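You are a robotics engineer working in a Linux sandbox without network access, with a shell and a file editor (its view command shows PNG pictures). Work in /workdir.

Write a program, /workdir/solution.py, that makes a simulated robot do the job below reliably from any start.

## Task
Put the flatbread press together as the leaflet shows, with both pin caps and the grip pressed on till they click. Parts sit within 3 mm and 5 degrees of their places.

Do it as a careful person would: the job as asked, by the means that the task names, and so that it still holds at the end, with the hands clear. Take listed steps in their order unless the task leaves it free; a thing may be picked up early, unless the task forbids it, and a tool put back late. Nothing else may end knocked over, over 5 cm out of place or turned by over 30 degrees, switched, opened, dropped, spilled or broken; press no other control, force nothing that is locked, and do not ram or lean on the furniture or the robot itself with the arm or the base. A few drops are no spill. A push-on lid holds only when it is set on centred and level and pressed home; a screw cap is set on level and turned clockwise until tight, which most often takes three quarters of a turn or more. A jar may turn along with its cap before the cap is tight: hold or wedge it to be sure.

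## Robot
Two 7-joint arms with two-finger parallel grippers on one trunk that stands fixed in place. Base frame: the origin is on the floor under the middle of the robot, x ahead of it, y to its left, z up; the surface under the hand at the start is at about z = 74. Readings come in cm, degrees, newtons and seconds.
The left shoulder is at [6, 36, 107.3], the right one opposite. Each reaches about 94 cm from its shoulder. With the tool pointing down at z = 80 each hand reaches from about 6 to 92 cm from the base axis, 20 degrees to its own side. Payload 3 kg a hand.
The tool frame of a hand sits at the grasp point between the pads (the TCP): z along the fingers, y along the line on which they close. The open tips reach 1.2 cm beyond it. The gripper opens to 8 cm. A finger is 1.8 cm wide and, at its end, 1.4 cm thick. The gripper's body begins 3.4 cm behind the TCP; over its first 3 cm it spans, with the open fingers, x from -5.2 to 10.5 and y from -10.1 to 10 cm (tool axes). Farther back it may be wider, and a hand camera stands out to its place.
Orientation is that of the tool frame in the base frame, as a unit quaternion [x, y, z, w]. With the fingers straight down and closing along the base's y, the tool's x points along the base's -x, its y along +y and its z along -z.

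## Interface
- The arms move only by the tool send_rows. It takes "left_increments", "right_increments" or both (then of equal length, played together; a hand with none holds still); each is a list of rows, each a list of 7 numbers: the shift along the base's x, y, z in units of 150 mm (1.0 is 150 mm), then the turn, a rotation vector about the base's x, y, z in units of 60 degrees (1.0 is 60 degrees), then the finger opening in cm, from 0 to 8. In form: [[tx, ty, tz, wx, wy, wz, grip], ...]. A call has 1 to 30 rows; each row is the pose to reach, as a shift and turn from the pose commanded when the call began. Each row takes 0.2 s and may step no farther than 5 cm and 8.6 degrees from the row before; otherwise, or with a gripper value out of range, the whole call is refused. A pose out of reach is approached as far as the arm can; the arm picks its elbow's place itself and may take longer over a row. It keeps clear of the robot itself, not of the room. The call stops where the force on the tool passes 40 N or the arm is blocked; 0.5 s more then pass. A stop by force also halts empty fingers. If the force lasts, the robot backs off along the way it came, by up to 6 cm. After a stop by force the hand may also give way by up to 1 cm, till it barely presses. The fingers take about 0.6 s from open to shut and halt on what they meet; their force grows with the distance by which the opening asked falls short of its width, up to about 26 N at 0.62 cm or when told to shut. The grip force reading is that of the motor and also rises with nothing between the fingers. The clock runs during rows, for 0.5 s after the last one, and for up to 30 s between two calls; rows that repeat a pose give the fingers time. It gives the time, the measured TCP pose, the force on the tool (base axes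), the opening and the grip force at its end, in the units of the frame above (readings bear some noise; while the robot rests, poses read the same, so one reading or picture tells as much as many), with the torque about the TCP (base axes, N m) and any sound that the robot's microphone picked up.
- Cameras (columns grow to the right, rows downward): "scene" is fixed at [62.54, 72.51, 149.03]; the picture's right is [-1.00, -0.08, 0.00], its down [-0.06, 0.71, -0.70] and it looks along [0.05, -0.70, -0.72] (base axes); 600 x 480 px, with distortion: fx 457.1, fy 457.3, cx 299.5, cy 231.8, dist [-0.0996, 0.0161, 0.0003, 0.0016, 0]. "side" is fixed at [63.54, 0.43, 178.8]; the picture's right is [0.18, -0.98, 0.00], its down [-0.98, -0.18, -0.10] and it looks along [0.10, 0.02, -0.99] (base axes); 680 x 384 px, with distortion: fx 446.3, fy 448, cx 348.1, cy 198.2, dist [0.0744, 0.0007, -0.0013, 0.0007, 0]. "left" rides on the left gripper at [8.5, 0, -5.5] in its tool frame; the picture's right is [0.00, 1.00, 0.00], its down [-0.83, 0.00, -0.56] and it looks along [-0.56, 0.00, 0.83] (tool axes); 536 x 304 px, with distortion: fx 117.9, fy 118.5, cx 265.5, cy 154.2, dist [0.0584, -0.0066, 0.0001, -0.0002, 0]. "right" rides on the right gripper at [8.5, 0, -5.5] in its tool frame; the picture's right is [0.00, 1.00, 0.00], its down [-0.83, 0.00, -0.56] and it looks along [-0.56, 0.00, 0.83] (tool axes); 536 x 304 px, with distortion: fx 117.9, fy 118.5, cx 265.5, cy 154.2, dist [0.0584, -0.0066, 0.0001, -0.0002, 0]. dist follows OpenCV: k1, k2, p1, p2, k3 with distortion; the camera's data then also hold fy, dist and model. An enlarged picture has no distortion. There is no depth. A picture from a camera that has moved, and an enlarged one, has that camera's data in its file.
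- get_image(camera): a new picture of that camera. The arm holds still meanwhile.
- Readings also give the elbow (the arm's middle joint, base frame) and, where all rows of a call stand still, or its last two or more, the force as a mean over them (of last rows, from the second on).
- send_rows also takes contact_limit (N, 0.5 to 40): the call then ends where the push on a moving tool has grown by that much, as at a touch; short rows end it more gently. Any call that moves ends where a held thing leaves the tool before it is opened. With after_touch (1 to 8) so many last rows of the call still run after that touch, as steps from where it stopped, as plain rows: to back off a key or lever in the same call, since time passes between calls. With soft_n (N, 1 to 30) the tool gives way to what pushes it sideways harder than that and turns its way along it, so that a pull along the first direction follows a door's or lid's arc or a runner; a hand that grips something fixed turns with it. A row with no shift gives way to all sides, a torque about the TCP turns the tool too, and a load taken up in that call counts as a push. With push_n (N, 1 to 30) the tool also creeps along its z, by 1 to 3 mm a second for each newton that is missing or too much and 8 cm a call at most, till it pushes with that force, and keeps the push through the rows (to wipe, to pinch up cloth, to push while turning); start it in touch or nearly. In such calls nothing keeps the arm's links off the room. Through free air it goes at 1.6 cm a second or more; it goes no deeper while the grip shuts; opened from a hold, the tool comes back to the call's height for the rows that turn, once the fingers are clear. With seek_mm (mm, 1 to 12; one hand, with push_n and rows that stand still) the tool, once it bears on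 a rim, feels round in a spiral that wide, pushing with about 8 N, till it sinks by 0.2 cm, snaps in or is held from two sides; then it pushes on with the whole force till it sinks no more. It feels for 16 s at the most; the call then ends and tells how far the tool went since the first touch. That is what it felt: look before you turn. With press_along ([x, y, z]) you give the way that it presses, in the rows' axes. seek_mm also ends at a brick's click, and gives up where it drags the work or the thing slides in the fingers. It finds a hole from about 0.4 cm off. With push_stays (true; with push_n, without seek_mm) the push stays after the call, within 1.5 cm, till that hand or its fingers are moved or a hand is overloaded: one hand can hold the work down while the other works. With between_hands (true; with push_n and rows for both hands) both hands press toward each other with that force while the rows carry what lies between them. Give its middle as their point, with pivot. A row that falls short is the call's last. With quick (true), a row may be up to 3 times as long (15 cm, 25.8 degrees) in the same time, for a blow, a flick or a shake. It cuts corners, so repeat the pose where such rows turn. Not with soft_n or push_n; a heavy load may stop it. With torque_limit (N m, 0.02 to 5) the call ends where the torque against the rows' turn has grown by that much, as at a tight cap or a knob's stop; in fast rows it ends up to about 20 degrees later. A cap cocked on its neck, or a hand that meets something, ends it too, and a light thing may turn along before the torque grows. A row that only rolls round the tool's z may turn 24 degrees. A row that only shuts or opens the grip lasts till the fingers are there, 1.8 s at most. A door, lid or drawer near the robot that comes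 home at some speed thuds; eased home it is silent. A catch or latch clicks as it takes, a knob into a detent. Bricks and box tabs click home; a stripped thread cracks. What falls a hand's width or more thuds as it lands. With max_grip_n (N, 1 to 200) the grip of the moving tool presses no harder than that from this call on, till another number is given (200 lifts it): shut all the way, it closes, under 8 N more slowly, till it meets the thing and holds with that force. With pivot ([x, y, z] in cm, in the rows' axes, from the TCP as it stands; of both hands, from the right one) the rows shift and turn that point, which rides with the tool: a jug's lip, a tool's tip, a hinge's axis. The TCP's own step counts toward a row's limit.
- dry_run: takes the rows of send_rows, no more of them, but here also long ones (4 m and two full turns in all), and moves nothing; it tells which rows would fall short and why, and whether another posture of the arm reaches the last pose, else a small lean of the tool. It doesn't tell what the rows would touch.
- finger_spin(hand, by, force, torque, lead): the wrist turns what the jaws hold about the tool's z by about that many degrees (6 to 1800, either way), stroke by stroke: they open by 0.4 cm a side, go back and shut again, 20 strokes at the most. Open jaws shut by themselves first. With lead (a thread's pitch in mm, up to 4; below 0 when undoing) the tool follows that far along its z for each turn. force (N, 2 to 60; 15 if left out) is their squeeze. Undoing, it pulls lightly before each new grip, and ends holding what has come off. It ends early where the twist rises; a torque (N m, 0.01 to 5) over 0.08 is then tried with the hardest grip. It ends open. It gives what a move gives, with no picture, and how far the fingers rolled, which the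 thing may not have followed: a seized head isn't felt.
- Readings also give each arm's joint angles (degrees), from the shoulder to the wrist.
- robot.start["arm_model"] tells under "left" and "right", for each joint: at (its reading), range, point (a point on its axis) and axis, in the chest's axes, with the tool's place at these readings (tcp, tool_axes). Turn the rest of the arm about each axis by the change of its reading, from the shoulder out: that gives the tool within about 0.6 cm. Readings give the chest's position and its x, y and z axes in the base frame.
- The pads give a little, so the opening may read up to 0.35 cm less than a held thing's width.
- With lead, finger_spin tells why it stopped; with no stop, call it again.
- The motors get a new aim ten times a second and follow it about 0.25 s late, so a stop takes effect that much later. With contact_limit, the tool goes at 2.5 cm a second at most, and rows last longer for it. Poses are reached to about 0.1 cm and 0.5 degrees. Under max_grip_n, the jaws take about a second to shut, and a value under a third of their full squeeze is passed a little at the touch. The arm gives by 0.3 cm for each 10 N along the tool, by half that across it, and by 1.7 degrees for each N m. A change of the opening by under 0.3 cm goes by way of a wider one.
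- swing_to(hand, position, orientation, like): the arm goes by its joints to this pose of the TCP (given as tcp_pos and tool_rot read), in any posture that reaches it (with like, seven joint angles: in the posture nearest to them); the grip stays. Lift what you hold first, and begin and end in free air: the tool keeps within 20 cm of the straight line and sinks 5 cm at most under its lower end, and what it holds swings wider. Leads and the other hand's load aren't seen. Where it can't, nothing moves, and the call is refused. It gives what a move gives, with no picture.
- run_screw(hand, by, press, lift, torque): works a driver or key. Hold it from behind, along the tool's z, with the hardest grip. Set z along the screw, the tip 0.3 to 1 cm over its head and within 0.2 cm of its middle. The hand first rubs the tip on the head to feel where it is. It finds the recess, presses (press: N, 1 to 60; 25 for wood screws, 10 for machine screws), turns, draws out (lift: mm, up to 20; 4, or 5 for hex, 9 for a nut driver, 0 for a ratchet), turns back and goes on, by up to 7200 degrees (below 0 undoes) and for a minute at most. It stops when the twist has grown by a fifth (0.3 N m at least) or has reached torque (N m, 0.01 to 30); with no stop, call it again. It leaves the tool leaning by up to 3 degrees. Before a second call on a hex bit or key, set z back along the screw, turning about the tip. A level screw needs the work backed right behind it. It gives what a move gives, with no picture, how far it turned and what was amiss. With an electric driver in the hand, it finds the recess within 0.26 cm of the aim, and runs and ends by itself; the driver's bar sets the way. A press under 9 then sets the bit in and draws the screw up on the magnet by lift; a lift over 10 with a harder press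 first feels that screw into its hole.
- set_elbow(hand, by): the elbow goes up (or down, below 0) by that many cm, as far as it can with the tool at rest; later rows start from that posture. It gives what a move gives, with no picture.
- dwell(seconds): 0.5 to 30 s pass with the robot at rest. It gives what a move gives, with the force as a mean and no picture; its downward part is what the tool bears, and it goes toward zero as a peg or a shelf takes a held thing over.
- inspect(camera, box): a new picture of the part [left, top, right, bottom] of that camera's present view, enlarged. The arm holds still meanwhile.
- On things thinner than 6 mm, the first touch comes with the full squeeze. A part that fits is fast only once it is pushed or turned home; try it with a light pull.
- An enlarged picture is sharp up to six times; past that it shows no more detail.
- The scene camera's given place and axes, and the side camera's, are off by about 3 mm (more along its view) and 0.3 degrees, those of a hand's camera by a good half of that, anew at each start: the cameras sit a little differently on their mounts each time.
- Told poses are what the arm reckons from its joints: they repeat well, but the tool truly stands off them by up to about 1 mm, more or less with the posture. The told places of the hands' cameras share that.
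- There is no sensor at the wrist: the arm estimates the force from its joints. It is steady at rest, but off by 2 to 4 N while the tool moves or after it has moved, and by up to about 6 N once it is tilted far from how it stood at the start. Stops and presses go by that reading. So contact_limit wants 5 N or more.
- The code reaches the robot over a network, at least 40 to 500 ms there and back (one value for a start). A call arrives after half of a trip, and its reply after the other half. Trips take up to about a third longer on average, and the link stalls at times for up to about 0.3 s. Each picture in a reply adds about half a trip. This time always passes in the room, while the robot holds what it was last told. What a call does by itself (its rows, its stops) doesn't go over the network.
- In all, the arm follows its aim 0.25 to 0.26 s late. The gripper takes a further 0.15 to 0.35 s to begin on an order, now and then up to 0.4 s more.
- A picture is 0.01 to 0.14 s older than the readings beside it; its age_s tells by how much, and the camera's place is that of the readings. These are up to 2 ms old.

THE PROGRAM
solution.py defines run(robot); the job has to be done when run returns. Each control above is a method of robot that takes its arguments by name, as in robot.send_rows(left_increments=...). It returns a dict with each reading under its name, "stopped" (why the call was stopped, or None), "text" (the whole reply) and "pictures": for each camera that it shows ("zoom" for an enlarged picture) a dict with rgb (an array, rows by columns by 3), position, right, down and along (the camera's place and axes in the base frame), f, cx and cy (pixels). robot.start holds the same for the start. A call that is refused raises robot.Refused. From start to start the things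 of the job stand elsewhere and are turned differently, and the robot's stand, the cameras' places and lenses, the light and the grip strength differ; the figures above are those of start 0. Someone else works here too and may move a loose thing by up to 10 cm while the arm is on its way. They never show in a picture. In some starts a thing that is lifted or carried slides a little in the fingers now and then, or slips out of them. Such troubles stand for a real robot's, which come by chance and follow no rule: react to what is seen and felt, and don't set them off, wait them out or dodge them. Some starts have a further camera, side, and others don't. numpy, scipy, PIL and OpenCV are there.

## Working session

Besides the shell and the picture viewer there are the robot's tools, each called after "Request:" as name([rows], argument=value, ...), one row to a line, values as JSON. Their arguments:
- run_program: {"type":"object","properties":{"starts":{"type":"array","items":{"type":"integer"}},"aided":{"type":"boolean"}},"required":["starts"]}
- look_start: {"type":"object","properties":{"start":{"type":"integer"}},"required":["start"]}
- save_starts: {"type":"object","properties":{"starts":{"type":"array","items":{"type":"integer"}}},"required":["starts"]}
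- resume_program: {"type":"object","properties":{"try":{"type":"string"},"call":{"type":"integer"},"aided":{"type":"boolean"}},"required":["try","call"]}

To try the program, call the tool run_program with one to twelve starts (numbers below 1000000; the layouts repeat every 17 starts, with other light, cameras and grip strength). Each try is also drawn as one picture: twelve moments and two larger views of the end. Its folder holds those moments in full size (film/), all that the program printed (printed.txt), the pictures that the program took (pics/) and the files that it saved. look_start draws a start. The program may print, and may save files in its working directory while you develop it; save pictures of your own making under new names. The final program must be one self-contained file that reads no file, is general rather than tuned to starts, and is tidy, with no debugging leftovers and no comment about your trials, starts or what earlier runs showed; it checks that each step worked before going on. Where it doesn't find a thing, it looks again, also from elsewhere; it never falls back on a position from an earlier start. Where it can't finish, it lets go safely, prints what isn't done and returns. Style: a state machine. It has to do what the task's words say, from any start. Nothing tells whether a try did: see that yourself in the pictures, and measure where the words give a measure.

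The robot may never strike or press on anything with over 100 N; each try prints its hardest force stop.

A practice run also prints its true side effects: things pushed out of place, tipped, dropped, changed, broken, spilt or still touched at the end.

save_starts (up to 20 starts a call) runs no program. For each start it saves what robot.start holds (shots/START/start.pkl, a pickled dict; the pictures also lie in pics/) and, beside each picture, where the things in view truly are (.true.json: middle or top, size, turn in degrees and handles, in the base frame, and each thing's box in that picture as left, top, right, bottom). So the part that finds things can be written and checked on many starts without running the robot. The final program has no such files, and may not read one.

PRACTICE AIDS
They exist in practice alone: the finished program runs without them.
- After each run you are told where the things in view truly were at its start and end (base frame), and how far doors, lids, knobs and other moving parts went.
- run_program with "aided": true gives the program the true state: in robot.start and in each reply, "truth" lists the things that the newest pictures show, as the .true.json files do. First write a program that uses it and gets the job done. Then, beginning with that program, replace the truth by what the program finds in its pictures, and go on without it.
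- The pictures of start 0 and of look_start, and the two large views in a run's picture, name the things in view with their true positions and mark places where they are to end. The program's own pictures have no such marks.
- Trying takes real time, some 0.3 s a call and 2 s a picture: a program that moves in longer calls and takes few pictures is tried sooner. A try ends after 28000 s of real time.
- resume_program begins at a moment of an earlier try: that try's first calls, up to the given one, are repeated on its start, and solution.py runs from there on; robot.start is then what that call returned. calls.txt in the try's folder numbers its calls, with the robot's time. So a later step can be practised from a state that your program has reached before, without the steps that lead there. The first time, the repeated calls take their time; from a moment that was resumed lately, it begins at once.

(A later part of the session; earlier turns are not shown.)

```bash
cd /workdir && cat src/c_vision.py src/d_arm.py
```

```text
# ---------------------------------------------------------------- pictures

def shades(rgb):
    """Redness, yellowness and log brightness of white-balanced pixels."""
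    r, g, b = np.moveaxis(rgb, -1, 0)
    return np.array([(r - g) / (r + g + 20), (g - b) / (g + b + 20), np.log((r + g + b) / 3 + 10)])


def ramp(value, zero, one):
    return np.clip((value - zero) / (one - zero), 0, 1)


def off_table(shade):
    """How unlike the teal table top a shade is."""
    return ramp(shade[0], -0.07, -0.025)


def colour_likeness(colour, shade):
    red, yellow, light = shade
    if colour == "red":
        return ramp(red - yellow, 0.04, 0.14)
    if colour == "yellow":
        return ramp(yellow, 0.22, 0.38)
    if colour == "black":
        return ramp(np.hypot(red, yellow), 0.2, 0.1) * ramp(light, 5.45, 5.1)
    return ramp(np.hypot(red, yellow), 0.36, 0.24)


def edge_likeness(colour, inside, outside):
    """How much a step between two shades looks like the border of a thing of that colour."""
    red, yellow, light = inside - outside
    if colour == "red":
        step = ramp(red, 0.04, 0.18)
    elif colour == "yellow":
        step = ramp(yellow, 0.05, 0.18)
    elif colour == "wood":
        step = ramp(red + yellow, 0.02, 0.12)
    elif colour == "black":
        step = np.maximum(ramp(np.hypot(red, yellow), 0.03, 0.12), ramp(-light, 0.1, 0.5))
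    else:
        step = np.maximum(ramp(np.hypot(red, yellow), 0.02, 0.09), 0.8 * ramp(np.abs(light), 0.04, 0.3))
    return step * colour_likeness(colour, inside)


class Picture:
    """A white-balanced picture, its camera, and what is known to stand in its way."""

    def __init__(self, data, pose=None, gains=(1, 1, 1), screens=()):
        self.rgb = cv2.GaussianBlur(data["rgb"] * np.float32(gains), (0, 0), 0.7)
        self.pose = self.told_pose(data) if pose is None else pose
        self.focal = np.array([data["f"], data.get("fy", data["f"])])
        self.centre = np.array([data["cx"], data["cy"]])
        self.lens = data.get("dist", (0, 0))
        self.size = np.array(self.rgb.shape[1::-1])
        self.screens = list(screens)
        self.shades = shades(self.rgb)

    @property
    def eye(self):
        return self.pose[:3, 3]

    @staticmethod
    def told_pose(data):
        axes = np.column_stack([data["right"], data["down"], data["along"]])
        return frame(data["position"], Rotation.from_matrix(axes).as_matrix())

    def project(self, points):
        local = (np.asarray(points, float) - self.eye) @ self.pose[:3, :3]
        flat = local[..., :2] / np.maximum(local[..., 2:], 1e-3)
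        square = np.minimum(np.sum(flat ** 2, axis=-1, keepdims=True), 6.0)
        return flat * (1 + self.lens[0] * square + self.lens[1] * square ** 2) * self.focal + self.centre

    def contains(self, pixels, margin=3):
        return np.all((pixels > margin) & (pixels < self.size - 1 - margin), axis=-1)

    def shows(self, points, others=()):
        """Which of the points lie in the picture with nothing known in front of them."""
        shown = self.contains(self.project(points))
        for screen in (*self.screens, *others):
            shown &= screen.hit(self.eye, unit(points - self.eye)) > np.linalg.norm(points - self.eye, axis=1)
        return shown

    def shade_at(self, points):
        pixels = np.clip(self.project(points) + 0.5, 0, self.size - 1).astype(int)
        return self.shades[:, pixels[..., 1], pixels[..., 0]]

    def sample(self, pixels):
        flat = np.float32(pixels).reshape(len(pixels), -1, 2)
        rgb = cv2.remap(self.rgb, flat, None, cv2.INTER_LINEAR, borderMode=cv2.BORDER_REPLICATE)
        return rgb.reshape(*pixels.shape[:-1], 3)


def silhouette(solids, others, eye, spacing, margin):
    """The outline of the solids where it is in view, with their colour inside it and another outside.

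    Gives points, outward normals and colours. The margin is an angle as seen from the eye.
    """
    outlines = [solid.outline(eye, spacing) for solid in solids if solid.colour]
    everything = sorted(solids, key=lambda solid: not solid.colour) + list(others)
    palette = np.array([solid.colour for solid in everything])
    points, normals = (np.concatenate(a) for a in zip(*outlines))
    owner = np.repeat(np.arange(len(outlines)), [len(outline[0]) for outline in outlines])
    depth = np.linalg.norm(points - eye, axis=1)
    front = ray_depths(everything, eye, points)
    front[owner, np.arange(len(owner))] = np.inf
    keep = front.min(axis=0) > depth - 0.02
    for side in (-1, 1):
        beside = ray_depths(everything, eye, points + side * (margin * depth + 0.06)[:, None] * normals)
        nearest, colour = beside.min(axis=0), palette[beside.argmin(axis=0)]
        alike = colour == palette[owner]
        keep &= np.isinf(nearest) | (alike if side < 0 else ~alike & (colour != "") & (nearest > depth - 0.3))
    return points[keep], normals[keep], palette[owner[keep]]


class Contour:
    """The outline of some solids in a picture, and the edges found across it."""

    def __init__(self, picture, solids, others, reach, spacing):
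        points, normals, colours = silhouette(solids, [*others, *picture.screens], picture.eye,
                                              spacing, 2.5 / picture.focal[0])
        keep = picture.contains(picture.project(points), 5)
        self.points, self.normals = points[keep], normals[keep]
        self.pixels = picture.project(self.points)
        self.scale, self.across = np.zeros(0), np.zeros((0, 2))
        self.offsets = self.weights = np.zeros((0, 1))
        if keep.any():
            self._search(picture, colours[keep], reach)

    def _search(self, picture, colours, reach):
        tangents = unit(np.cross(self.normals, self.points - picture.eye))
        tangents = unit(picture.project(self.points + 0.01 * tangents) - self.pixels)
        across = tangents[:, ::-1] * (1, -1)
        moved = picture.project(self.points + 0.01 * self.normals) - self.pixels
        scale = np.sum(moved * across, axis=1) / 0.01
        self.across, self.scale = across * np.sign(scale)[:, None], np.abs(scale)
        span = int(np.clip(reach * np.median(self.scale), 4, 80))
        steps = np.arange(-span - 3, span + 4)
        lines = self.pixels[:, None] + steps[:, None] * self.across[:, None]
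        rgb = np.mean([picture.sample(lines + k * tangents[:, None]) for k in (-1.5, 0, 1.5)], axis=0)
        slope = np.linalg.norm(rgb[:, 3:-1] - rgb[:, 1:-3], axis=2)
        before, here, after = slope[:, :-2], slope[:, 1:-1], slope[:, 2:]
        peaks = (here > before) & (here >= after) & (here > 5)
        fine = 0.5 * (after - before) / np.maximum(2 * here - before - after, 1e-6)
        self.offsets = (steps[3:-3] + np.clip(fine, -0.5, 0.5)) / self.scale[:, None]
        inside, outside = (rgb[:, :-6] + rgb[:, 1:-5]) / 2, (rgb[:, 6:] + rgb[:, 5:-1]) / 2
        sharp = ramp(here / (np.linalg.norm(outside - inside, axis=2) + 1), 0.2, 0.45)
        self.weights = peaks * sharp
        for colour in set(colours):
            rows = colours == colour
            self.weights[rows] *= edge_likeness(colour, shades(inside[rows]), shades(outside[rows]))

    def match(self, expected, width):
        """For each point, the offset of the edge near the expected one, and the trust in it."""
        width = np.maximum(width, 1.0 / self.scale)[:, None]
        near = self.weights * np.exp(-0.5 * ((self.offsets - expected[:, None]) / width) ** 2)
        sharp = near ** 2
        return np.sum(sharp * self.offsets, axis=1) / (sharp.sum(axis=1) + 1e-9), near.max(axis=1)


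Fit = collections.namedtuple("Fit", "pose quality seen weakest", defaults=(None, 0.0, 0.0, 0.0))
COMPASS = np.array([(math.cos(a), math.sin(a)) for a in np.radians(range(0, 360, 15))])


def fit_pose(pictures, solids, guess, spread, others=(), reach=0.8, spacing=0.25):
    """Moves the solids from the guessed pose till their outline lies on the pictures' edges.

    spread tells how far the guess may be off: cm along, then degrees about, its own axes.
    The quality is the share of the outline that found an edge, weakest that share on its
    worst side, and seen the number of its points in view.
    """
    spread = np.maximum(np.r_[spread[:3], np.radians(spread[3:])], 1e-5)
    to_own = np.kron(np.eye(2), guess[:3, :3].T)
    stiffness = to_own.T @ np.diag(spread ** -2.0) @ to_own
    pose, total, trust = guess, np.zeros(6), np.zeros(0)
    for width in np.geomspace(reach / 2, 0.03, 5):
        contours = [Contour(p, placed(solids, pose), others, 2.5 * width, spacing) for p in pictures]
        slopes = [np.hstack([c.normals, np.cross(c.points - pose[:3, 3], c.normals)]) for c in contours]
        stacked = np.vstack(slopes)
        if len(stacked) < 6:
            return Fit(guess)
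        noise = 1.0 / np.concatenate([c.scale for c in contours]) + width
        step = np.zeros(6)
        for _ in range(5):
            matches = [c.match(s @ step, width) for c, s in zip(contours, slopes)]
            offsets, trust = (np.concatenate(a) for a in zip(*matches))
            weighted = stacked.T * trust / noise ** 2
            step = np.linalg.solve(weighted @ stacked + stiffness, weighted @ offsets - stiffness @ total)
        total += step
        pose = nudged(pose, step[:3], np.degrees(step[3:]))
    found = ramp(trust, 0.02, 0.3)
    sides = COMPASS @ np.vstack([c.across for c in contours]).T > 0.7
    return Fit(pose, found.mean(), len(found), np.min((sides @ found + 1.6) / (sides.sum(axis=1) + 2)))


def table_grid(step, z):
    xs, ys = np.arange(52, 108, step), np.arange(-52, 62, step)
    return np.stack(np.meshgrid(xs, ys, [z]), axis=-1).reshape(-1, 3)


def unexplained(picture, kind, points, known):
    """Which of the points are not in line with a known solid of the kind's main colour."""
    free = np.ones(len(points), bool)
    for solid in known:
        if solid.colour == kind.solids[0].colour:
            free &= np.isinf(solid.hit(picture.eye, unit(points - picture.eye)))
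    return free


def likely_poses(picture, kind, posture, count, known=()):
    """Slides the thing's outline from above over the table; gives the poses that suit best."""
    solids, key = placed(kind.solids, posture), apply(posture, kind.key)
    size = solids[0].half.max()
    step = np.clip(size / 12, 0.3, 1.0)
    points, normals, colours = silhouette(solids, (), key + 300 * Z, 0.5 + size / 8, 0.0005)
    seeds = table_grid(step, TABLE + kind.height + key[2])
    seeds = seeds[picture.contains(picture.project(seeds))]
    middle = np.median(picture.shade_at(seeds[:, None] + kind.girth * COMPASS[::3] @ (X, Y)), axis=2, keepdims=True)
    ring = picture.shade_at(seeds[:, None] + 1.7 * size * COMPASS[::2] @ (X, Y))
    stands_out = np.mean(edge_likeness(solids[0].colour, middle, ring) * off_table(middle), axis=1) > 0.4
    seeds = seeds[stands_out & (picture.shows(seeds) | (size > 10)) & unexplained(picture, kind, seeds, known)]
    if not len(seeds):
        return []
    yaws = np.arange(-kind.turns, kind.turns, np.clip(25 / np.abs(points - key).max(), 3, 15))
    sides = np.argmax(normals[:, :2] @ COMPASS[::6].T, axis=1)
    scores = np.zeros((len(yaws), len(seeds)))
    for score, yaw in zip(scores, yaws):
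        inside, outside = (picture.shade_at(seeds[:, None] + apply(turn(Z, yaw), points - key + by * normals))
                           for by in (-0.9 * step, 0.2 + step))
        edges = off_table(inside)
        for colour in set(colours):
            own = colours == colour
            edges[:, own] *= edge_likeness(colour, inside[..., own], outside[..., own])
        score += np.exp(np.mean([np.log(edges[:, sides == side].mean(axis=1) + 0.05) for side in set(sides)], axis=0))
    poses, enough = [], max(0.25, 0.6 * scores.max())
    while len(poses) < count and scores.max() > enough:
        i, j = np.unravel_index(scores.argmax(), scores.shape)
        poses.append(frame(seeds[j]) @ turn(Z, yaws[i]) @ frame(-key) @ posture)
        alike = np.abs((yaws - yaws[i] + 180) % 360 - 180) < 40
        scores[np.ix_(alike, np.linalg.norm(seeds - seeds[j], axis=1) < 1 + size)] = 0
    return poses


def coloured_share(picture, kind, pose, others):
    """How much of a thing in that pose has the colour that it should have in the picture."""
    solids, shares = placed(kind.solids, pose), []
    for solid in solids[:2]:
        points = apply(solid.pose, np.array(list(itertools.product((-0.45, 0, 0.45), repeat=3))) * solid.half)
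        foremost = ray_depths(solids, picture.eye, points).argmin(axis=0)
        uncovered = np.array([solids[i].colour == solid.colour for i in foremost])
        shade = picture.shade_at(points[uncovered & picture.shows(points, others)])
        if solid.colour and shade.size:
            bright = ramp(shade[2], 4.2, 4.8) if solid.colour == "steel" else 1
            shares.append(np.mean(colour_likeness(solid.colour, shade) * off_table(shade) * bright))
    return min(shares, default=0.0)


def mouth_evidence(pictures, kind, pose):
    """How dark a sleeve's bore and seam look where they would be with its mouth toward its x."""
    length, radius = kind.solids[0].half[:2]
    ring = np.array([(0, math.cos(a), math.sin(a)) for a in np.radians(range(0, 360, 10))])
    evidence = 0.0
    for picture in pictures:
        def light(x, circle):
            points = apply(pose, x * X + circle)
            points = points[picture.shows(points)]
            return np.mean(picture.shade_at(points)[2]) if len(points) else np.nan

        toward = unit(apply(inverse(pose), picture.eye) - length * X)
        if toward[0] > 0.25:
            evidence += np.nan_to_num(light(length, 0.75 * radius * ring) - light(length, 0.2 * ring))
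        band = radius * ring[ring @ toward > 0.3]
        profile = np.array([light(kind.seam + x, band) for x in np.arange(-0.32, 0.33, 0.04)])
        evidence += np.nan_to_num(np.minimum(profile[:-6], profile[6:]) - profile[3:-3]).max()
    return evidence


def fit_lying(pictures, kind, guess, others):
    """Fits a thing that lies about near the guess; the quality also counts its colour."""
    spread = (1, 1, 0, 0, 0, 10)
    if kind.holds:
        spread = (1, 1, 1, 0, 6, 10) if kind.stroke else (1, 1, 1, 3 * (kind is PLATE), 3, 10)
    spacing = 0.15 + kind.solids[0].half.max() / 30
    fit = fit_pose(pictures, kind.solids, guess, spread, others, 1.2, spacing)
    again = fit_pose(pictures, kind.solids, fit.pose, spread, others, 0.5, spacing)
    share = max(coloured_share(picture, kind, again.pose, others) for picture in pictures)
    doubts = ramp(share, 0.1, 0.5) * ramp(again.seen, 8, 25) * ramp(again.weakest, -0.1, 0.4)
    return again._replace(quality=again.quality * doubts)


def seek(pictures, kind, others, known):
    """The best fit of a thing of that kind anywhere on the table, apart from the known solids."""
    postures = [frame()] + [shift(z=z) for z in (-1.2, 2) if kind.holds and kind.height + z > 0]
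    if kind is CAP:
        postures += [posture @ turn(Y, -90) for posture in postures]
    best = Fit()
    for posture, picture in itertools.product(postures, pictures[::-2]):
        if best.quality < 0.88:
            guesses = likely_poses(picture, kind, posture, 6, known)
            fits = (fit_lying(pictures, kind, guess, others) for guess in guesses)
            fits = (fit for fit in fits if unexplained(picture, kind, apply(fit.pose, [kind.key]), known).all())
            best = max([best, *fits], key=lambda fit: fit.quality)
    return best
# ---------------------------------------------------------------- the arms

class Trouble(Exception):
    """Something did not go as it should."""


class Lost(Trouble):
    """A thing is no longer where it was thought to be."""


def upright(x, y, z, spin=0.0):
    return shift(x, y, z) @ turn(Z, spin) @ DOWN


def raised(pose, height):
    return shift(z=height) @ pose


class Arm:
    """One arm with its hand and camera. The aim is the pose that it was last told to take."""

    def __init__(self, robot, side):
        self.robot, self.side = robot, side
        self.sign = 1 if side == "left" else -1
        self.park = upright(57, 43 * self.sign, 88)
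        self.mount, self.gains = MOUNT, (1, 1, 1)
        self.load, self.sounds, self.bias = None, [], np.zeros(3)
        reading = robot.dwell(seconds=0.5)
        self.shoulder = np.array(reading["chest position"]) + (6, 36 * self.sign, 0)
        self.read(reading)
        self.opening = min(self.gap, 8.0)
        self.wide = Picture(robot.get_image(camera=side)["pictures"][side])
        self.aim = self.wide.pose @ inverse(MOUNT)
        self.bias, self.pose = self.aim[:3, 3] - self.pose[:3, 3], self.aim

    def read(self, reply):
        axes = Rotation.from_quat(reply[f"{self.side}_tool_rot"]).as_matrix()
        self.pose = frame(reply[f"{self.side}_tcp_pos"] + self.bias, axes)
        self.force = np.array(reply[f"{self.side}_contact_force"])
        self.gap = reply[f"{self.side}_finger_gap"]
        self.sounds += [line for line in reply["text"].splitlines() if line.startswith("heard")]

    def solids(self, pose=None):
        return placed(hand_solids(round(self.gap, 1)), self.pose if pose is None else pose)

    def _lean_and_spin(self, pose):
        """The tool's lean from upright as a rotation vector, its spin, and the wrist's share of that."""
        lean = unit(np.cross(-Z, pose[:3, 2])) * math.degrees(math.acos(np.clip(-pose[2, 2], -1, 1)))
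        out = pose[:3, 3] - self.shoulder
        middle = math.degrees(math.atan2(out[1], out[0])) - 45 * self.sign
        twist = (heading(turn(lean, -1) @ pose @ DOWN) - middle + 180) % 360 - 180
        return lean, middle + twist, twist

    def strain(self, pose):
        """How awkward a pose is for the arm; infinite if it is out of reach."""
        lean, _, twist = self._lean_and_spin(pose)
        wrist = (pose[:3, 3] - self.shoulder) @ pose[:3, :3] - 20.7 * Z
        spare = 71.9 - math.hypot(wrist[2], math.hypot(*wrist[:2]) - 8.8)
        if spare < 0.3 or abs(twist) > 152 or lean @ lean > 56 ** 2:
            return math.inf
        return lean @ lean / 30 ** 2 + 1 / spare

    def between(self, start, end, step):
        """Poses from one to the other, by the way round that the wrist can go."""
        ends = [np.r_[pose[:3, 3], np.hstack(self._lean_and_spin(pose)[:2])] for pose in (start, end)]
        change = ends[1] - ends[0]
        count = math.ceil(max(np.linalg.norm(change[:3]) / step, np.linalg.norm(change[3:]) / 7, 0.1))
        return [frame(v[:3]) @ turn(v[3:6], 1) @ turn(Z, v[6]) @ DOWN
                for v in np.linspace(*ends, count + 1)[1:]]

    def rows(self, poses):
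        changes = (difference(self.aim, pose) for pose in poses)
        return [[*map(float, offset / 15), *map(float, rotation / 60), float(self.opening)]
                for offset, rotation in changes]

    def follow(self, poses, **options):
        """Plays the poses; tells whether the last was reached without a stop."""
        reply = self.robot.send_rows(**{f"{self.side}_increments": self.rows(poses)}, **options)
        self.read(reply)
        arrived = not reply["stopped"] and "out of reach" not in reply["text"]
        self.aim = poses[-1] if arrived else self.pose
        if self.load and self.gap < self.load.kind.width - 0.5:
            name, self.load = self.load.kind.name, None
            raise Lost(f"the {name} slipped out of the fingers")
        return arrived

    def move(self, goal, step=3.5, touch=None):
        """Goes straight to the goal. With a touch force, tells whether it got there untouched."""
        poses = self.between(self.aim, goal, min(step, 2.5) if self.load else step)
        options = {"contact_limit": touch} if touch else {}
        arrived = all(self.follow(poses[i:i + 24], **options) for i in range(0, len(poses), 24))
        if not arrived and not touch:
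            raise Trouble(f"the {self.side} arm was stopped on its way")
        return arrived

    def set_fingers(self, opening):
        self.opening, self.load = opening, None
        self.follow([self.aim])

    def look(self, points, screens=()):
        """An enlarged picture of the part of the view that holds the points."""
        self.wide.pose = self.pose @ self.mount
        pixels = self.wide.project(points)
        low, high = (np.clip(p, 0, self.wide.size - 1) for p in (pixels.min(axis=0), pixels.max(axis=0)))
        half = np.maximum((high - low) / 2, self.wide.size / 12)
        middle = np.clip((low + high) / 2, half, self.wide.size - 1 - half)
        box = [int(v) for v in (*(middle - half), *(middle + half))]
        data = self.robot.inspect(camera=self.side, box=box)["pictures"]["zoom"]
        self.aim = self.pose = Picture.told_pose(data) @ inverse(MOUNT)
        return Picture(data, self.pose @ self.mount, self.gains, [*self.solids()[:5], *screens])

    def calibrate(self):
        """Finds how the camera sits, and its colour cast, from the open fingers."""
        picture = self.look(apply(self.pose, [(2, -6, 2), (2, 6, 2), (0, -6, -1), (0, 6, -1)]))
        picture.pose, picture.screens = MOUNT, []
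        fit = fit_pose([picture], placed(PAD_FACES, inverse(MOUNT)), MOUNT, (0.2, 0.2, 0.3, 0, 0, 0.2),
                       PAD_BODIES, reach=0.6, spacing=0.06)
        if fit.quality < 0.7:
            return False
        picture.pose = self.mount = MOUNT @ inverse(fit.pose) @ MOUNT
        strips = [(0.9, y, z) for y in (-5.2, 5.2) for z in np.linspace(-0.2, 0.7, 8)]
        white = np.median(picture.sample(picture.project(strips)), axis=0)
        self.gains = np.clip(white.mean() / white, 0.88, 1.14)
        return True
```

```bash
cd /workdir && cat src/e_plan.py
```

```text
# ---------------------------------------------------------------- planning

Way = collections.namedtuple("Way", "cost poses")
Plan = collections.namedtuple("Plan", "cost arm tool grasp")
NO_WAY = Way(math.inf, ())
ROLLS = (0, -4, 4, -8, 8, -12, 12, -16, 16, -20, 20)
LEANS = (0, -10, 10, -20, 20, -30, 30, -38, 38, -45, 45)
FINGER_ROOM = 1.4
OVER_FORK = 2.7


def skin_of(solids, spacing):
    return np.vstack([solid.skin(spacing) for solid in solids])


@functools.lru_cache(maxsize=None)
def hand_skin(width):
    """Points on the fingers, both shut on that width and just opened, and on the rest of the hand."""
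    fingers = hand_solids(width)[:4] + (hand_solids(width + FINGER_ROOM)[:4] if width else [])
    return skin_of(fingers, 0.6), skin_of(hand_solids(width)[4:], 1.3)


def clearance(points, obstacles, enough=3.0):
    """The least distance of the points from the table and the obstacles."""
    middle = points.mean(axis=0)
    radius = np.linalg.norm(points - middle, axis=1).max() + enough
    near = (solid.distance(points).min() for solid in obstacles if solid.distance(middle) < radius)
    return min(enough, points[:, 2].min() - TABLE, *near)


def crowding(pose, width, obstacles):
    """How cramped the hand is in that pose; infinite if it would touch something."""
    fingers, body = (apply(pose, points) for points in hand_skin(width))
    if clearance(fingers, obstacles, 0.1) < 0.03:
        return math.inf
    room = clearance(body, obstacles, 1.5)
    return 1 / room - 1 / 1.5 if room > 0.25 else math.inf


def easiest(arm, ways, width=0.0, obstacles=None):
    """The way with the least strain and, if obstacles are given, the least crowding."""
    strained = (Way(way.cost + max(map(arm.strain, way.poses)), way.poses) for way in ways)
    best = NO_WAY
    for cost, poses in sorted(strained, key=lambda way: way.cost):
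        for pose in poses:
            if cost < best.cost and obstacles is not None:
                cost += crowding(pose, width, obstacles) / len(poses)
        if cost < best.cost:
            best = Way(cost, poses)
    return best


def grasps(kind):
    """The poses of the tool in a part's frame in which it can hold the part, each with a cost."""
    leans = LEANS if kind.stroke else LEANS[:3]
    for hold, depth, lean, spin in itertools.product(kind.holds, kind.depths, leans, (0, 180)):
        yield depth, shift(*hold) @ turn(Y, lean) @ turn(Z, spin) @ DOWN @ shift(z=-depth)
    if kind is CAP:
        yield from ((0.5, upright(0, 0, 0.4, spin)) for spin in (-90, 90))


def taking_ways(part, grasp):
    rolls = range(0, 360, 20) if abs(part.pose[2, 0]) > 0.7 else ROLLS if part.kind.stroke else (0,)
    return [Way(0.0, [part.pose @ turn(X, roll) @ grasp]) for roll in rolls]


def fitting_ways(kind, grasp, home):
    """The ways to fit a part so held: each goes from just before its place to the end of its travel."""
    if abs(grasp[1, 1]) < 0.9 or np.sign(grasp[0, 0]) not in kind.sides:
        return []
    if not kind.stroke:
        return [Way(0.0, [raised(home @ grasp, OVER_FORK), home @ grasp])]
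    rests = (0.7, 1.5, 2.3, 3.0) if kind is PIN else (0.0,)
    return [Way(rest, [home @ turn(X, roll) @ shift(-back) @ grasp for back in (kind.stroke + 0.6, rest)])
            for roll in ROLLS for rest in rests]


def plan_taking(arms, part, obstacles, uses, shunned=()):
    """The best arm and grasp to take the part such that one of uses(grasp) can follow."""
    options = []
    for arm, (cost, grasp) in itertools.product(arms, grasps(part.kind)):
        taking = [way._replace(cost=sum(np.all(np.less(apart(way.poses[0], bad), (1, 6))) for bad in shunned))
                  for way in taking_ways(part, grasp)]
        bound = cost + easiest(arm, taking).cost
        if bound < math.inf:
            using = uses(grasp)
            options.append((bound + easiest(arm, using).cost, cost, arm, grasp, taking, using))
    best = Plan(math.inf, None, None, None)
    for bound, cost, arm, grasp, taking, using in sorted(options, key=lambda option: option[0]):
        if bound >= best.cost:
            break
        way = easiest(arm, taking, part.kind.width, obstacles)
        if cost + way.cost < best.cost:
            cost += way.cost + easiest(arm, using, part.kind.width, obstacles).cost
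            if cost < best.cost:
                best = Plan(cost, arm, way.poses[0], grasp)
    return best if best.arm else None


def free_spots(kind, home, obstacles, near):
    """Bare places on the table where a part can lie turned as it is to be fitted, the best first."""
    skin = apply(turn(Z, heading(home)), skin_of(kind.solids, 1.0))
    spots = table_grid(2.5, TABLE - skin[:, 2].min())
    spots = spots[spots[:, 0] + skin[:, 0].min() > 54]
    distances = np.linalg.norm((spots + skin.mean(axis=0) - near)[:, :2], axis=1)
    scored = []
    for i in np.argsort(distances)[:150]:
        room = min(solid.distance(skin + spots[i]).min() for solid in obstacles)
        if room > 1.5:
            scored.append((distances[i] + 30 / room, frame(spots[i]) @ turn(Z, heading(home))))
    return [pose for _, pose in sorted(scored, key=lambda entry: entry[0])[:24:3]]


def laying_ways(kind, grasp, spots):
    """The ways to lay a part down. A cap may be let go askew, to tip onto its side."""
    tips = (0, -25, 25) if kind is CAP else (0,)
    return [Way(rank / 4 + abs(tip) / 15, [raised(spot, abs(tip) / 70) @ turn(Y, tip) @ grasp])
            for rank, spot in enumerate(spots) for tip in tips]


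def bracing_ways(pin_home):
    """The ways to bear on the head of a pin with shut fingers: from where it may jut out till it is home."""
    tips = skin_of(hand_solids(0.0)[:2], 0.2)
    for slew, roll, lean, spin in itertools.product((0, -30, -55), (0, -10, 10), (-25, -35, -45), (0, 180)):
        tool = turn(Z, slew) @ turn(X, roll) @ turn(Y, lean) @ turn(Z, spin) @ DOWN
        points = apply(tool, tips)
        foremost = points[:, 0].max()
        _, y, z = points[points[:, 0] > foremost - 0.2].mean(axis=0)
        yield Way(abs(slew) / 30, [pin_home @ shift(-0.9 - foremost - back, -y, -z) @ tool for back in (3.8, 0.3)])


def transit_height(arm, goal, obstacles):
    """The lowest height at which hand and load pass clear over to the goal."""
    points = skin_of(hand_solids(round(arm.gap, 1)) + solids_of([arm.load] if arm.load else []), 1.5)
    rooms = {}
    for height in np.arange(min(arm.aim[2, 3], goal[2, 3]), 110, 2.0):
        ends = (raised(pose, max(height - pose[2, 3], 0)) for pose in (arm.aim, goal))
        rooms[height] = min(clearance(apply(pose, points), obstacles, 1.5) for pose in arm.between(*ends, 2.0))
        if rooms[height] >= 1.2:
            break
    return max(rooms, key=rooms.get)
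```

```bash
cd /workdir && cat src/f_job.py
```

```text
# ---------------------------------------------------------------- the job

HOVER = TABLE + 11
GOOD_FIT = 0.55
SURVEY_PLACES = (((70, 24), (70, -16)), ((62, 8), (63, -30)), ((72, 38), (71, -1)))
SIDESTEPS = ((0, 0), (0, 0), (1, 1), (-1, -1), (1, -1), (-1, 1), (2, 0), (-2, 0), (0, 2), (0, -2))
MOST_TROUBLES = 10


def around(solids, margin):
    """Points that enclose the solids with a margin."""
    points = skin_of(solids, 3.0)
    return np.vstack([points + margin * offset for offset in (X, Y, -X, -Y)])


def hovering(tool):
    """The pose drawn back along the fingers till it is above everything on the table."""
    return tool @ shift(z=min((HOVER - tool[2, 3]) / tool[2, 2], -6))


class Assembly:
    """The state machine. Each state is a method that returns the next one."""

    def __init__(self, robot):
        self.robot = robot
        self.left, self.right = self.arms = [Arm(robot, side) for side in ("left", "right")]
        self.arm = self.left
        self.base = Thing(BASE, frame())
        self.part = self.plan = self.way = None
        self.fitted, self.loose, self.shunned = [], [], []
        self.calibrated, self.idle_forces = set(), {}
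        self.troubles = self.misses = self.relays = 0
        self.lost_track = True

    def run(self, state):
        while state:
            try:
                state = state()
            except (Trouble, self.robot.Refused) as trouble:
                print(f"Trouble: {trouble}.")
                self.troubles += 1
                self.lost_track |= isinstance(trouble, Lost)
                if state == self.give_up:
                    return
                state = self.recover if self.troubles < MOST_TROUBLES else self.give_up

    # ------------------------------------------------------------ what is known

    @property
    def step(self):
        return STEPS[len(self.fitted)]

    def fitted_part(self, kind):
        return [part for part in self.fitted if part.kind is kind][-1]

    def home(self):
        if self.step.kind is GRIP:
            return self.fitted_part(LEVER).pose @ GRIP_HOME
        return self.base.pose @ self.step.home

    def others(self, *left_out):
        """The solids of all known things but the part in work and those left out."""
        things = (self.base, *self.fitted, *self.loose)
        return solids_of(thing for thing in things if thing not in (None, self.part, *left_out))

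    def move_press(self, pose):
        """Takes the base to stand in that pose; the fitted parts go along with it."""
        change = pose @ inverse(self.base.pose)
        for thing in (self.base, *self.fitted):
            thing.pose = change @ thing.pose

    def other_arm(self, arm):
        return self.right if arm is self.left else self.left

    def shortfall(self):
        """How far the part is short of its place along its way there; infinite if it is off that way."""
        kind, offset = self.part.kind, inverse(self.home()) @ self.part.pose
        if kind.stroke:
            lined_up = math.hypot(*offset[1:3, 3]) < 0.5 and offset[0, 0] > 0.97 and offset[0, 3] < 0.6
            return -offset[0, 3] if lined_up else math.inf
        hinge = kind.solids[1].pose
        distance, angle = apart(hinge, offset @ hinge)
        return 0.0 if distance < 0.45 and angle < 4 else math.inf

    def plan_part(self, part):
        """How to take a part so as to fit it, or else so as to lay it down for a better grasp."""
        self.part, kind, home = part, part.kind, self.home()
        obstacles = self.others()
        plan = plan_taking(self.arms, part, obstacles, lambda grasp: fitting_ways(kind, grasp, home), self.shunned)
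        if plan:
            return plan
        spots = self.relay_spots()
        plan = plan_taking(self.arms, part, obstacles, lambda grasp: laying_ways(kind, grasp, spots), self.shunned)
        return plan and plan._replace(cost=plan.cost + 10)

    def relay_spots(self):
        near = self.part.pose[:3, 3] if self.part.kind is PLATE else (60, 0, TABLE)
        return free_spots(self.part.kind, self.home(), self.others(), near)

    # ------------------------------------------------------------ moving and measuring

    def travel(self, arm, goal):
        """Goes up, across and down to the goal."""
        obstacles = self.others() + self.other_arm(arm).solids()
        if self.part and not self.arm.load:
            obstacles += solids_of([self.part])
        height = transit_height(arm, goal, obstacles)
        for pose in [raised(end, max(height - end[2, 3], 0)) for end in (arm.aim, goal)] + [goal]:
            if max(apart(arm.aim, pose)) > 0.5:
                arm.move(pose)

    def send_away(self, arm):
        if apart(arm.aim, arm.park)[0] > 2:
            self.travel(arm, arm.park)

    def draw_back(self, arm):
        """Lets go of anything between the fingers and backs out along them."""
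        if arm.gap > 0.5:
            arm.set_fingers(min(8.0, max(arm.opening, arm.gap + FINGER_ROOM * (arm.opening == 0))))
        if arm.aim[2, 3] < HOVER - 1:
            arm.move(hovering(arm.aim), 2.0)

    def two_views(self, hover, solids):
        """Pictures of the solids from beside the hovering pose and from the pose itself."""
        arm = self.arm
        across = unit(hover[:3, 1] * (1, 1, 0))
        across *= 7 if across @ (arm.shoulder - hover[:3, 3]) > 0 else -7
        pictures = []
        for pose in (frame(across) @ hover, hover):
            self.travel(arm, pose)
            if arm.opening < 8:
                arm.set_fingers(8.0)
            pictures.append(arm.look(around(solids, 2.5)))
        return pictures

    def search(self, pictures, kind):
        """Seeks a thing that is not yet known, and a part on the base if it is nowhere else."""
        fit = seek(pictures, kind, self.others(), self.others())
        if fit.quality < GOOD_FIT and kind in (PLATE, LEVER):
            fit = seek(pictures, kind, self.others(), self.others(self.base))
        return fit

    def measure_part(self, pictures):
        kind = self.part.kind
        fit = fit_lying(pictures, kind, self.part.pose, self.others())
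        if fit.quality < 0.75:
            fit = max(fit, self.search(pictures, kind), key=lambda f: f.quality)
        if fit.quality < GOOD_FIT:
            raise Lost(f"the {kind.name} is not where it was last seen")
        poses = [along(fit.pose[:3, 3], fit.pose[:3, 0]) if kind.stroke else fit.pose]
        if kind.seam:
            poses.append(poses[0] @ turn(Z, 180))
            poses.sort(key=lambda pose: -mouth_evidence(pictures, kind, pose))
        self.part.pose = poses[0]

    def measure_load(self, picture):
        """Finds how the part sits in the fingers; tells whether it was found."""
        arm, load = self.arm, self.arm.load
        best = Fit()
        for sag in (0, 7, -7, 15, -15, 24, -24, 35, -35):
            fit = fit_pose([picture], load.kind.solids, arm.pose @ turn(Y, sag) @ load.pose,
                           (0.1, 0.05, 0.1, 0, 1.5, 0.5), self.others(), spacing=0.15)
            if fit.quality > best.quality + 0.15:
                best = fit
            if best.quality > 0.7:
                break
        if best.quality > 0.45:
            load.pose = inverse(arm.pose) @ best.pose
        return best.quality > 0.45

    def measure_press(self, pictures, play=1.0):
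        spread = play * np.array((0.5, 0.5, 0, 0, 0, 2))
        fit = fit_pose(pictures, BASE.solids, self.base.pose, spread, self.others(self.base), 0.3 + 0.6 * play, 0.15)
        if fit.quality > 0.5 and fit.seen > 45:
            self.move_press(fit.pose)
        elif play == 1 or fit.seen > 100:
            raise Lost("the base is not where it was last seen")

    def measure_hinged(self, pictures, kind):
        """Finds how a pinned part has swung aside within the play of its hinge."""
        part = self.fitted_part(kind)
        home = self.base.pose @ STEPS[self.fitted.index(part)].home
        fit = fit_pose(pictures, kind.solids, home, (0, 0.05, 0, 0, 0, 1.5), self.others(part), spacing=0.15)
        part.pose = fit.pose if fit.quality > 0.45 else home

    def look_past_load(self, points):
        """A picture in which the held part is measured and then counted as standing in the way."""
        arm = self.arm
        load = placed(solids_of([arm.load]), arm.pose)
        picture = arm.look(np.vstack([points, around(load[-2:], 0.8)]), self.other_arm(arm).solids())
        found = self.measure_load(picture)
        picture.screens += placed(solids_of([arm.load]), arm.pose)
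        return picture, found

    def aim_anew(self):
        """Sets the chosen way of fitting the part by the latest measurements."""
        ways = fitting_ways(self.part.kind, inverse(self.arm.load.pose), self.home())
        chosen = self.way.poses[1]
        self.way = easiest(self.arm, (Way(sum(apart(chosen, poses[1])), poses) for _, poses in ways))
        if not self.way.poses or apart(chosen, self.way.poses[1])[1] > 6:
            raise Trouble(f"the {self.part.kind.name} has shifted in the fingers")

    def pull_off(self):
        """Draws the held part back along its axis, lightly; tells whether it came."""
        arm = self.arm
        start = arm.aim
        gone = (inverse(self.home()) @ start @ arm.load.pose)[0, 3] + self.part.kind.stroke
        if arm.move(frame(-(gone + 0.7) * self.home()[:3, 0]) @ start, 0.2, touch=8):
            return True
        if apart(start, arm.pose)[0] > 0.7:
            raise Trouble(f"the {self.part.kind.name} sticks")
        arm.move(start)
        return False

    def heard_click(self):
        return any("snap" in sound or "click" in sound for arm in self.arms for sound in arm.sounds)

    # ------------------------------------------------------------ states

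    def survey(self):
        """Looks over the table, from further places if need be, till the base and a part are seen."""
        free = [arm for arm in self.arms if not arm.load]
        if self.arm.load:
            self.send_away(self.arm)
        for places in SURVEY_PLACES:
            near, far = [], []
            for arm in sorted(free, key=lambda a: a.sign * (a.aim[1, 3] - places[a is self.right][1])):
                x, y = places[arm is self.right]
                for aside in (-5 * arm.sign, 5 * arm.sign):
                    self.travel(arm, upright(x, y + aside, TABLE + 30) @ turn(Y, 10))
                    if arm.opening < 8:
                        arm.set_fingers(8.0)
                    if arm not in self.calibrated and arm.calibrate():
                        self.calibrated.add(arm)
                    near.append(arm.look([(52, y - 24, TABLE), (52, y + 24, TABLE), (98, y, TABLE + 3)]))
                far.append(arm.look([(85, -35, TABLE), (85, 45, TABLE), (115, 0, TABLE + 10)]))
            if self.calibrated.issuperset(free) and self.recognise(near, far):
                self.lost_track = False
                return self.carry if self.arm.load else self.choose
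        raise Trouble("the base or the next part is not to be seen")

    def recognise(self, near, far):
        """Finds all things anew; tells whether the base and the next part are among them."""
        leaflet = max((seek([picture], LEAFLET, (), ()) for picture in far), key=lambda f: f.quality)
        leaflets = [Thing(LEAFLET, leaflet.pose)] if leaflet.quality > GOOD_FIT else []
        for picture in near:
            picture.screens += solids_of(leaflets)
        fitted = placed(solids_of(self.fitted), inverse(self.base.pose))
        fit = seek(near, dataclasses.replace(BASE, solids=BASE.solids + fitted), (), ())
        if fit.quality < GOOD_FIT:
            return False
        self.move_press(fit.pose)
        if self.arm.load:
            return True
        self.part, self.loose = None, leaflets
        parts = sorted((step.kind for step in STEPS[len(self.fitted):]), key=lambda kind: kind is PIN)
        for kind in (*parts, BOARD, REST):
            fit = self.search(near, kind)
            if fit.quality > GOOD_FIT:
                self.loose.append(Thing(kind, self.under_parts(fit.pose) if kind is BOARD else fit.pose))
        return not parts or any(thing.kind is self.step.kind for thing in self.loose)

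    def under_parts(self, pose):
        """The board's pose, turned the way round that puts its cradles under the parts."""
        def gap(pose):
            middles = apply(pose, [solid.pose[:3, 3] for solid in BOARD.solids[1:]])
            return np.min([solid.distance(middles) for solid in self.others()], axis=0).clip(0, 3).sum()

        return min(pose, pose @ turn(Z, 180), key=gap)

    def choose(self):
        """Picks out the part for the next step."""
        if len(self.fitted) == len(STEPS):
            return self.true_up
        parts = [thing for thing in self.loose if thing.kind is self.step.kind]
        if not parts:
            return self.survey
        for part in parts:
            if part.kind.seam and part.pose[:3, 0] @ self.home()[:3, 0] < 0:
                part.pose = part.pose @ turn(Z, 180)
        plans = [(plan, part) for part in parts for plan in [self.plan_part(part)] if plan]
        if not plans:
            raise Lost(f"no {self.step.kind.name} lies where a hand can take it")
        self.plan, self.part = min(plans, key=lambda entry: entry[0].cost)
        return self.approach

    def approach(self):
        """Goes over the part and measures it from close by."""
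        for _ in range(3):
            self.arm, hover = self.plan.arm, hovering(self.plan.tool)
            self.send_away(self.other_arm(self.arm))
            self.measure_part(self.two_views(hover, solids_of([self.part])))
            if not self.part.kind.seam and self.shortfall() < 3.5:
                return self.accept
            self.plan = self.plan_part(self.part)
            if not self.plan:
                raise Trouble(f"the {self.part.kind.name} lies where no hand can take it")
            if self.plan.arm is self.arm and apart(hover, hovering(self.plan.tool))[1] < 40:
                return self.pick
        raise Trouble(f"the {self.part.kind.name} does not look the same twice")

    def pick(self):
        """Takes the part, a little higher each time the fingers also catch its cradle."""
        arm, tool, kind = self.arm, self.plan.tool, self.part.kind
        arm.opening = kind.width + FINGER_ROOM
        arm.move(hovering(tool))
        if not arm.move(tool, 0.5, touch=8):
            self.shunned.append(tool)
            raise Trouble(f"the hand met something on its way down to the {kind.name}")
        arm.set_fingers(0.0)
        for _ in range(3):
            if kind.width + 0.1 < arm.gap < kind.width + 0.6:
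                arm.set_fingers(kind.width + FINGER_ROOM)
                arm.move(arm.aim @ shift(z=-0.12))
                arm.set_fingers(0.0)
        if abs(arm.gap - kind.width) > 0.15:
            self.shunned.append(tool)
            raise Trouble(f"the fingers closed to {arm.gap} cm, which is not the {kind.name}")
        arm.load = Thing(kind, inverse(arm.aim) @ tool @ inverse(self.plan.grasp))
        if self.shortfall() < kind.stroke and not self.pull_off():
            return self.release
        arm.move(raised(arm.aim, 3.5), 1.0)
        self.misses = 0
        return self.carry

    def carry(self):
        """Brings the part over its place and measures the press from there."""
        arm, kind = self.arm, self.part.kind
        self.send_away(self.other_arm(arm))
        _, found = self.look_past_load(around(placed(solids_of([arm.load]), arm.pose), 1.5))
        self.way = easiest(arm, fitting_ways(kind, inverse(arm.load.pose), self.home()), kind.width, self.others())
        if not found or not self.way.poses:
            return self.lay_down
        views = []
        for x, y, z in kind.lookouts:
            lookouts = (shift(x - back, y * arm.sign, z) @ self.way.poses[0] for back in range(0, 10, 2))
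            self.travel(arm, min(lookouts, key=lambda pose: arm.strain(pose) == math.inf))
            views.append(self.look_past_load(around(solids_of([self.base]), 0.5))[0])
        self.measure_press(views)
        if kind is GRIP:
            self.measure_hinged(views, LEVER)
        self.aim_anew()
        self.travel(arm, raised(self.way.poses[0], 4))
        return self.brace if kind is CAP else self.line_up

    def lay_down(self):
        """Lays the part on the table, to take it again in a better way."""
        arm, kind = self.arm, self.part.kind
        way = easiest(arm, laying_ways(kind, inverse(arm.load.pose), self.relay_spots()), kind.width, self.others())
        tool = way.poses[0] if way.poses else self.plan.tool
        self.travel(arm, raised(tool, 3))
        arm.move(raised(tool, -0.05), 0.3, touch=7)
        self.part.pose = arm.pose @ arm.load.pose
        self.draw_back(arm)
        self.relays += 1
        self.plan = self.plan_part(self.part)
        if self.relays > 3 or not self.plan:
            raise Trouble(f"no grasp was found in which the {kind.name} can be fitted")
        return self.approach

    def brace(self):
        """Pushes the pin home with the other hand's shut fingers, which stay against its head."""
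        helper, pin = self.other_arm(self.arm), self.fitted_part(PIN)
        home = self.base.pose @ STEPS[len(self.fitted) - 1].home
        hand = [solid for pose in (self.arm.aim, *self.way.poses) for solid in self.arm.solids(pose)]
        way = easiest(helper, bracing_ways(home), 0.0, self.others(pin) + placed(PIN.solids, home) + hand)
        if not way.poses:
            raise Trouble("the head of the pin is out of reach")
        start, end = way.poses
        self.travel(helper, raised(start, 7))
        helper.set_fingers(0.0)
        if not helper.move(start, 0.5, touch=8):
            raise Trouble("the hand met something on its way down behind the pin")
        self.idle_forces[helper] = helper.force
        helper.move(frame(0.35 * home[:3, 0]) @ end, 0.25, touch=9)
        if (end[:3, 3] - helper.pose[:3, 3]) @ home[:3, 0] > 0.3:
            raise Trouble("the pin does not go home")
        pin.pose = home
        return self.line_up

    def line_up(self):
        """Measures the held part and its place in one picture and sets the one before the other."""
        arm, kind = self.arm, self.part.kind
        if self.misses == len(SIDESTEPS):
            raise Trouble(f"the {kind.name} does not go into its place")
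        arm.move(raised(self.way.poses[0], 2.0 if kind.stroke else 0.0), 1.5)
        joint = kind.solids[-1 if kind.stroke else 1]
        for _ in range(4):
            picture, _ = self.look_past_load(around([joint.at(self.home())], 3))
            self.measure_press([picture], 0.15)
            self.aim_anew()
            aside = (inverse(self.home()) @ arm.pose @ arm.load.pose @ joint.pose)[1, 3]
            distance, angle = apart(arm.pose, self.way.poses[0])
            if kind.stroke or (abs(aside) < 0.04 and distance < 0.25 and angle < 1):
                break
            arm.move(self.way.poses[0] if distance > 0.25 or angle > 1 else frame(-aside * self.home()[:3, 1]) @ arm.aim)
        return self.slide_on if kind.stroke else self.seat

    def seat(self):
        """Lowers the plate or the lever, swaying a little where its hinge enters the fork."""
        arm, across, down = self.arm, self.home()[:3, 1], self.way.poses[1]
        sways = 0.12 * (SIDESTEPS[self.misses][0] + np.sin(np.arange(17) * np.pi / 4))
        entry = [frame(sway * across - (0.25 + 0.04 * i) * Z) @ arm.aim for i, sway in enumerate(sways)]
        if arm.follow(entry, contact_limit=10):
            arm.move(raised(down, -0.2), 0.25, touch=6)
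        if arm.pose[2, 3] < down[2, 3] + 0.5:
            return self.release
        self.misses += 1
        arm.move(raised(arm.aim, OVER_FORK + 1), 1.0)
        return self.carry

    def slide_on(self):
        """Slides a pin into its bore, or a cap or the grip onto its end."""
        arm, home, (start, end) = self.arm, self.home(), self.way.poses
        for each in self.arms:
            each.sounds.clear()
        arm.move(frame(0.18 * home[:3, 1:3] @ SIDESTEPS[self.misses]) @ start, 1.0)
        self.idle_forces[arm] = arm.force
        arm.move(end, 0.25, touch=9)
        if apart(arm.pose, end)[0] < 0.6:
            return self.release if self.part.kind is PIN else self.press
        if not self.pull_off():
            return self.release
        self.misses += 1
        return self.line_up

    def press(self):
        """Presses a cap or the grip on till it clicks; at a cap both hands push alike."""
        axis = self.home()[:3, 0]
        ways = {self.arm: axis}
        if self.part.kind is CAP:
            ways[self.other_arm(self.arm)] = -axis
        for _ in range(30):
            pushes = {arm: (self.idle_forces[arm] - arm.force) @ way for arm, way in ways.items()}
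            if self.heard_click():
                return self.release
            if max(pushes.values()) > 28 or apart(self.arm.pose, self.way.poses[1])[0] > 0.8:
                break
            arm = min(pushes, key=pushes.get)
            arm.move(frame(0.08 * ways[arm]) @ arm.aim)
        for arm, way in ways.items():
            arm.move(frame(-0.015 * pushes[arm] * way) @ arm.aim)
        if not self.pull_off():
            return self.release
        raise Trouble(f"the {self.part.kind.name} did not click on")

    def release(self):
        self.part.pose = self.arm.pose @ self.arm.load.pose
        self.draw_back(self.other_arm(self.arm))
        self.draw_back(self.arm)
        self.send_away(self.other_arm(self.arm))
        return self.check

    def check(self):
        """Looks whether the part sits in its place."""
        kind = self.part.kind
        pictures = self.two_views(self.arm.aim, solids_of([self.part]) + placed(kind.solids, self.home() @ shift(3)))
        self.measure_part(pictures)
        for picture in pictures:
            picture.screens += solids_of([self.part])
        self.measure_press(pictures)
        if self.shortfall() > (3.5 if kind is PIN else 0.6):
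            raise Trouble(f"the {kind.name} does not sit in its place")
        return self.accept

    def accept(self):
        print(f"The {self.step.name} is in place.")
        self.loose = [thing for thing in self.loose if thing is not self.part]
        self.fitted.append(self.part)
        self.part, self.shunned = None, []
        self.troubles = self.relays = 0
        return self.choose

    def true_up(self):
        """Looks at the whole press, and pinches plate and lever into line if they lie askew."""
        pinch = self.base.pose @ shift(1.5, 0, 6.1)
        ways = [Way(0.0, [pinch @ turn(Y, lean) @ turn(Z, spin) @ DOWN]) for lean in (0, -10) for spin in (0, 180)]
        options = {arm: easiest(arm, ways, LEVER.width, solids_of(self.loose)) for arm in self.arms}
        arm = self.arm = min(options, key=lambda each: options[each].cost)
        self.send_away(self.other_arm(arm))
        for tool in options[arm].poses * 3:
            pictures = self.two_views(raised(tool, 10), solids_of([self.base]))
            self.measure_press(pictures)
            for kind in (PLATE, LEVER):
                self.measure_hinged(pictures, kind)
            ends = (self.fitted_part(PLATE).pose, self.fitted_part(LEVER).pose @ GRIP_HOME)
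            if all(abs((inverse(self.base.pose) @ end)[1, 3]) < 0.15 for end in ends):
                break
            arm.set_fingers(LEVER.width + 2 * FINGER_ROOM)
            middle = (inverse(self.base.pose) @ tool)[1, 3] * self.base.pose[:3, 1]
            if arm.move(frame(-middle) @ tool, 0.5, touch=8):
                arm.set_fingers(0.0)
            self.draw_back(arm)
        return self.finish

    def finish(self):
        for arm in self.arms:
            self.send_away(arm)
        print("The press is put together.")

    def recover(self):
        """Gets the hands clear after a trouble and takes the step up again."""
        arm = self.arm
        arm.follow([arm.aim])
        self.draw_back(self.other_arm(arm))
        if not arm.load:
            self.draw_back(arm)
            return self.survey if self.lost_track else self.choose
        self.part.pose = arm.pose @ arm.load.pose
        if self.shortfall() < self.part.kind.stroke:
            return self.release
        arm.move(raised(arm.aim, max(HOVER - arm.aim[2, 3], 0)))
        if self.misses == len(SIDESTEPS):
            return self.lay_down
        return self.survey if self.lost_track else self.carry

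    def give_up(self):
        """Says what is not done, sets down what is held and gets the hands clear."""
        print("Not done:", ", ".join(step.name for step in STEPS[len(self.fitted):]) or "the last look at the press")
        self.draw_back(self.other_arm(self.arm))
        if self.arm.load and self.shortfall() >= self.part.kind.stroke:
            self.travel(self.arm, raised(self.plan.tool, 3))
            self.arm.move(self.plan.tool, 0.3, touch=7)
        self.draw_back(self.arm)
        for arm in self.arms:
            self.send_away(arm)


def run(robot):
    assembly = Assembly(robot)
    assembly.run(assembly.survey)
```

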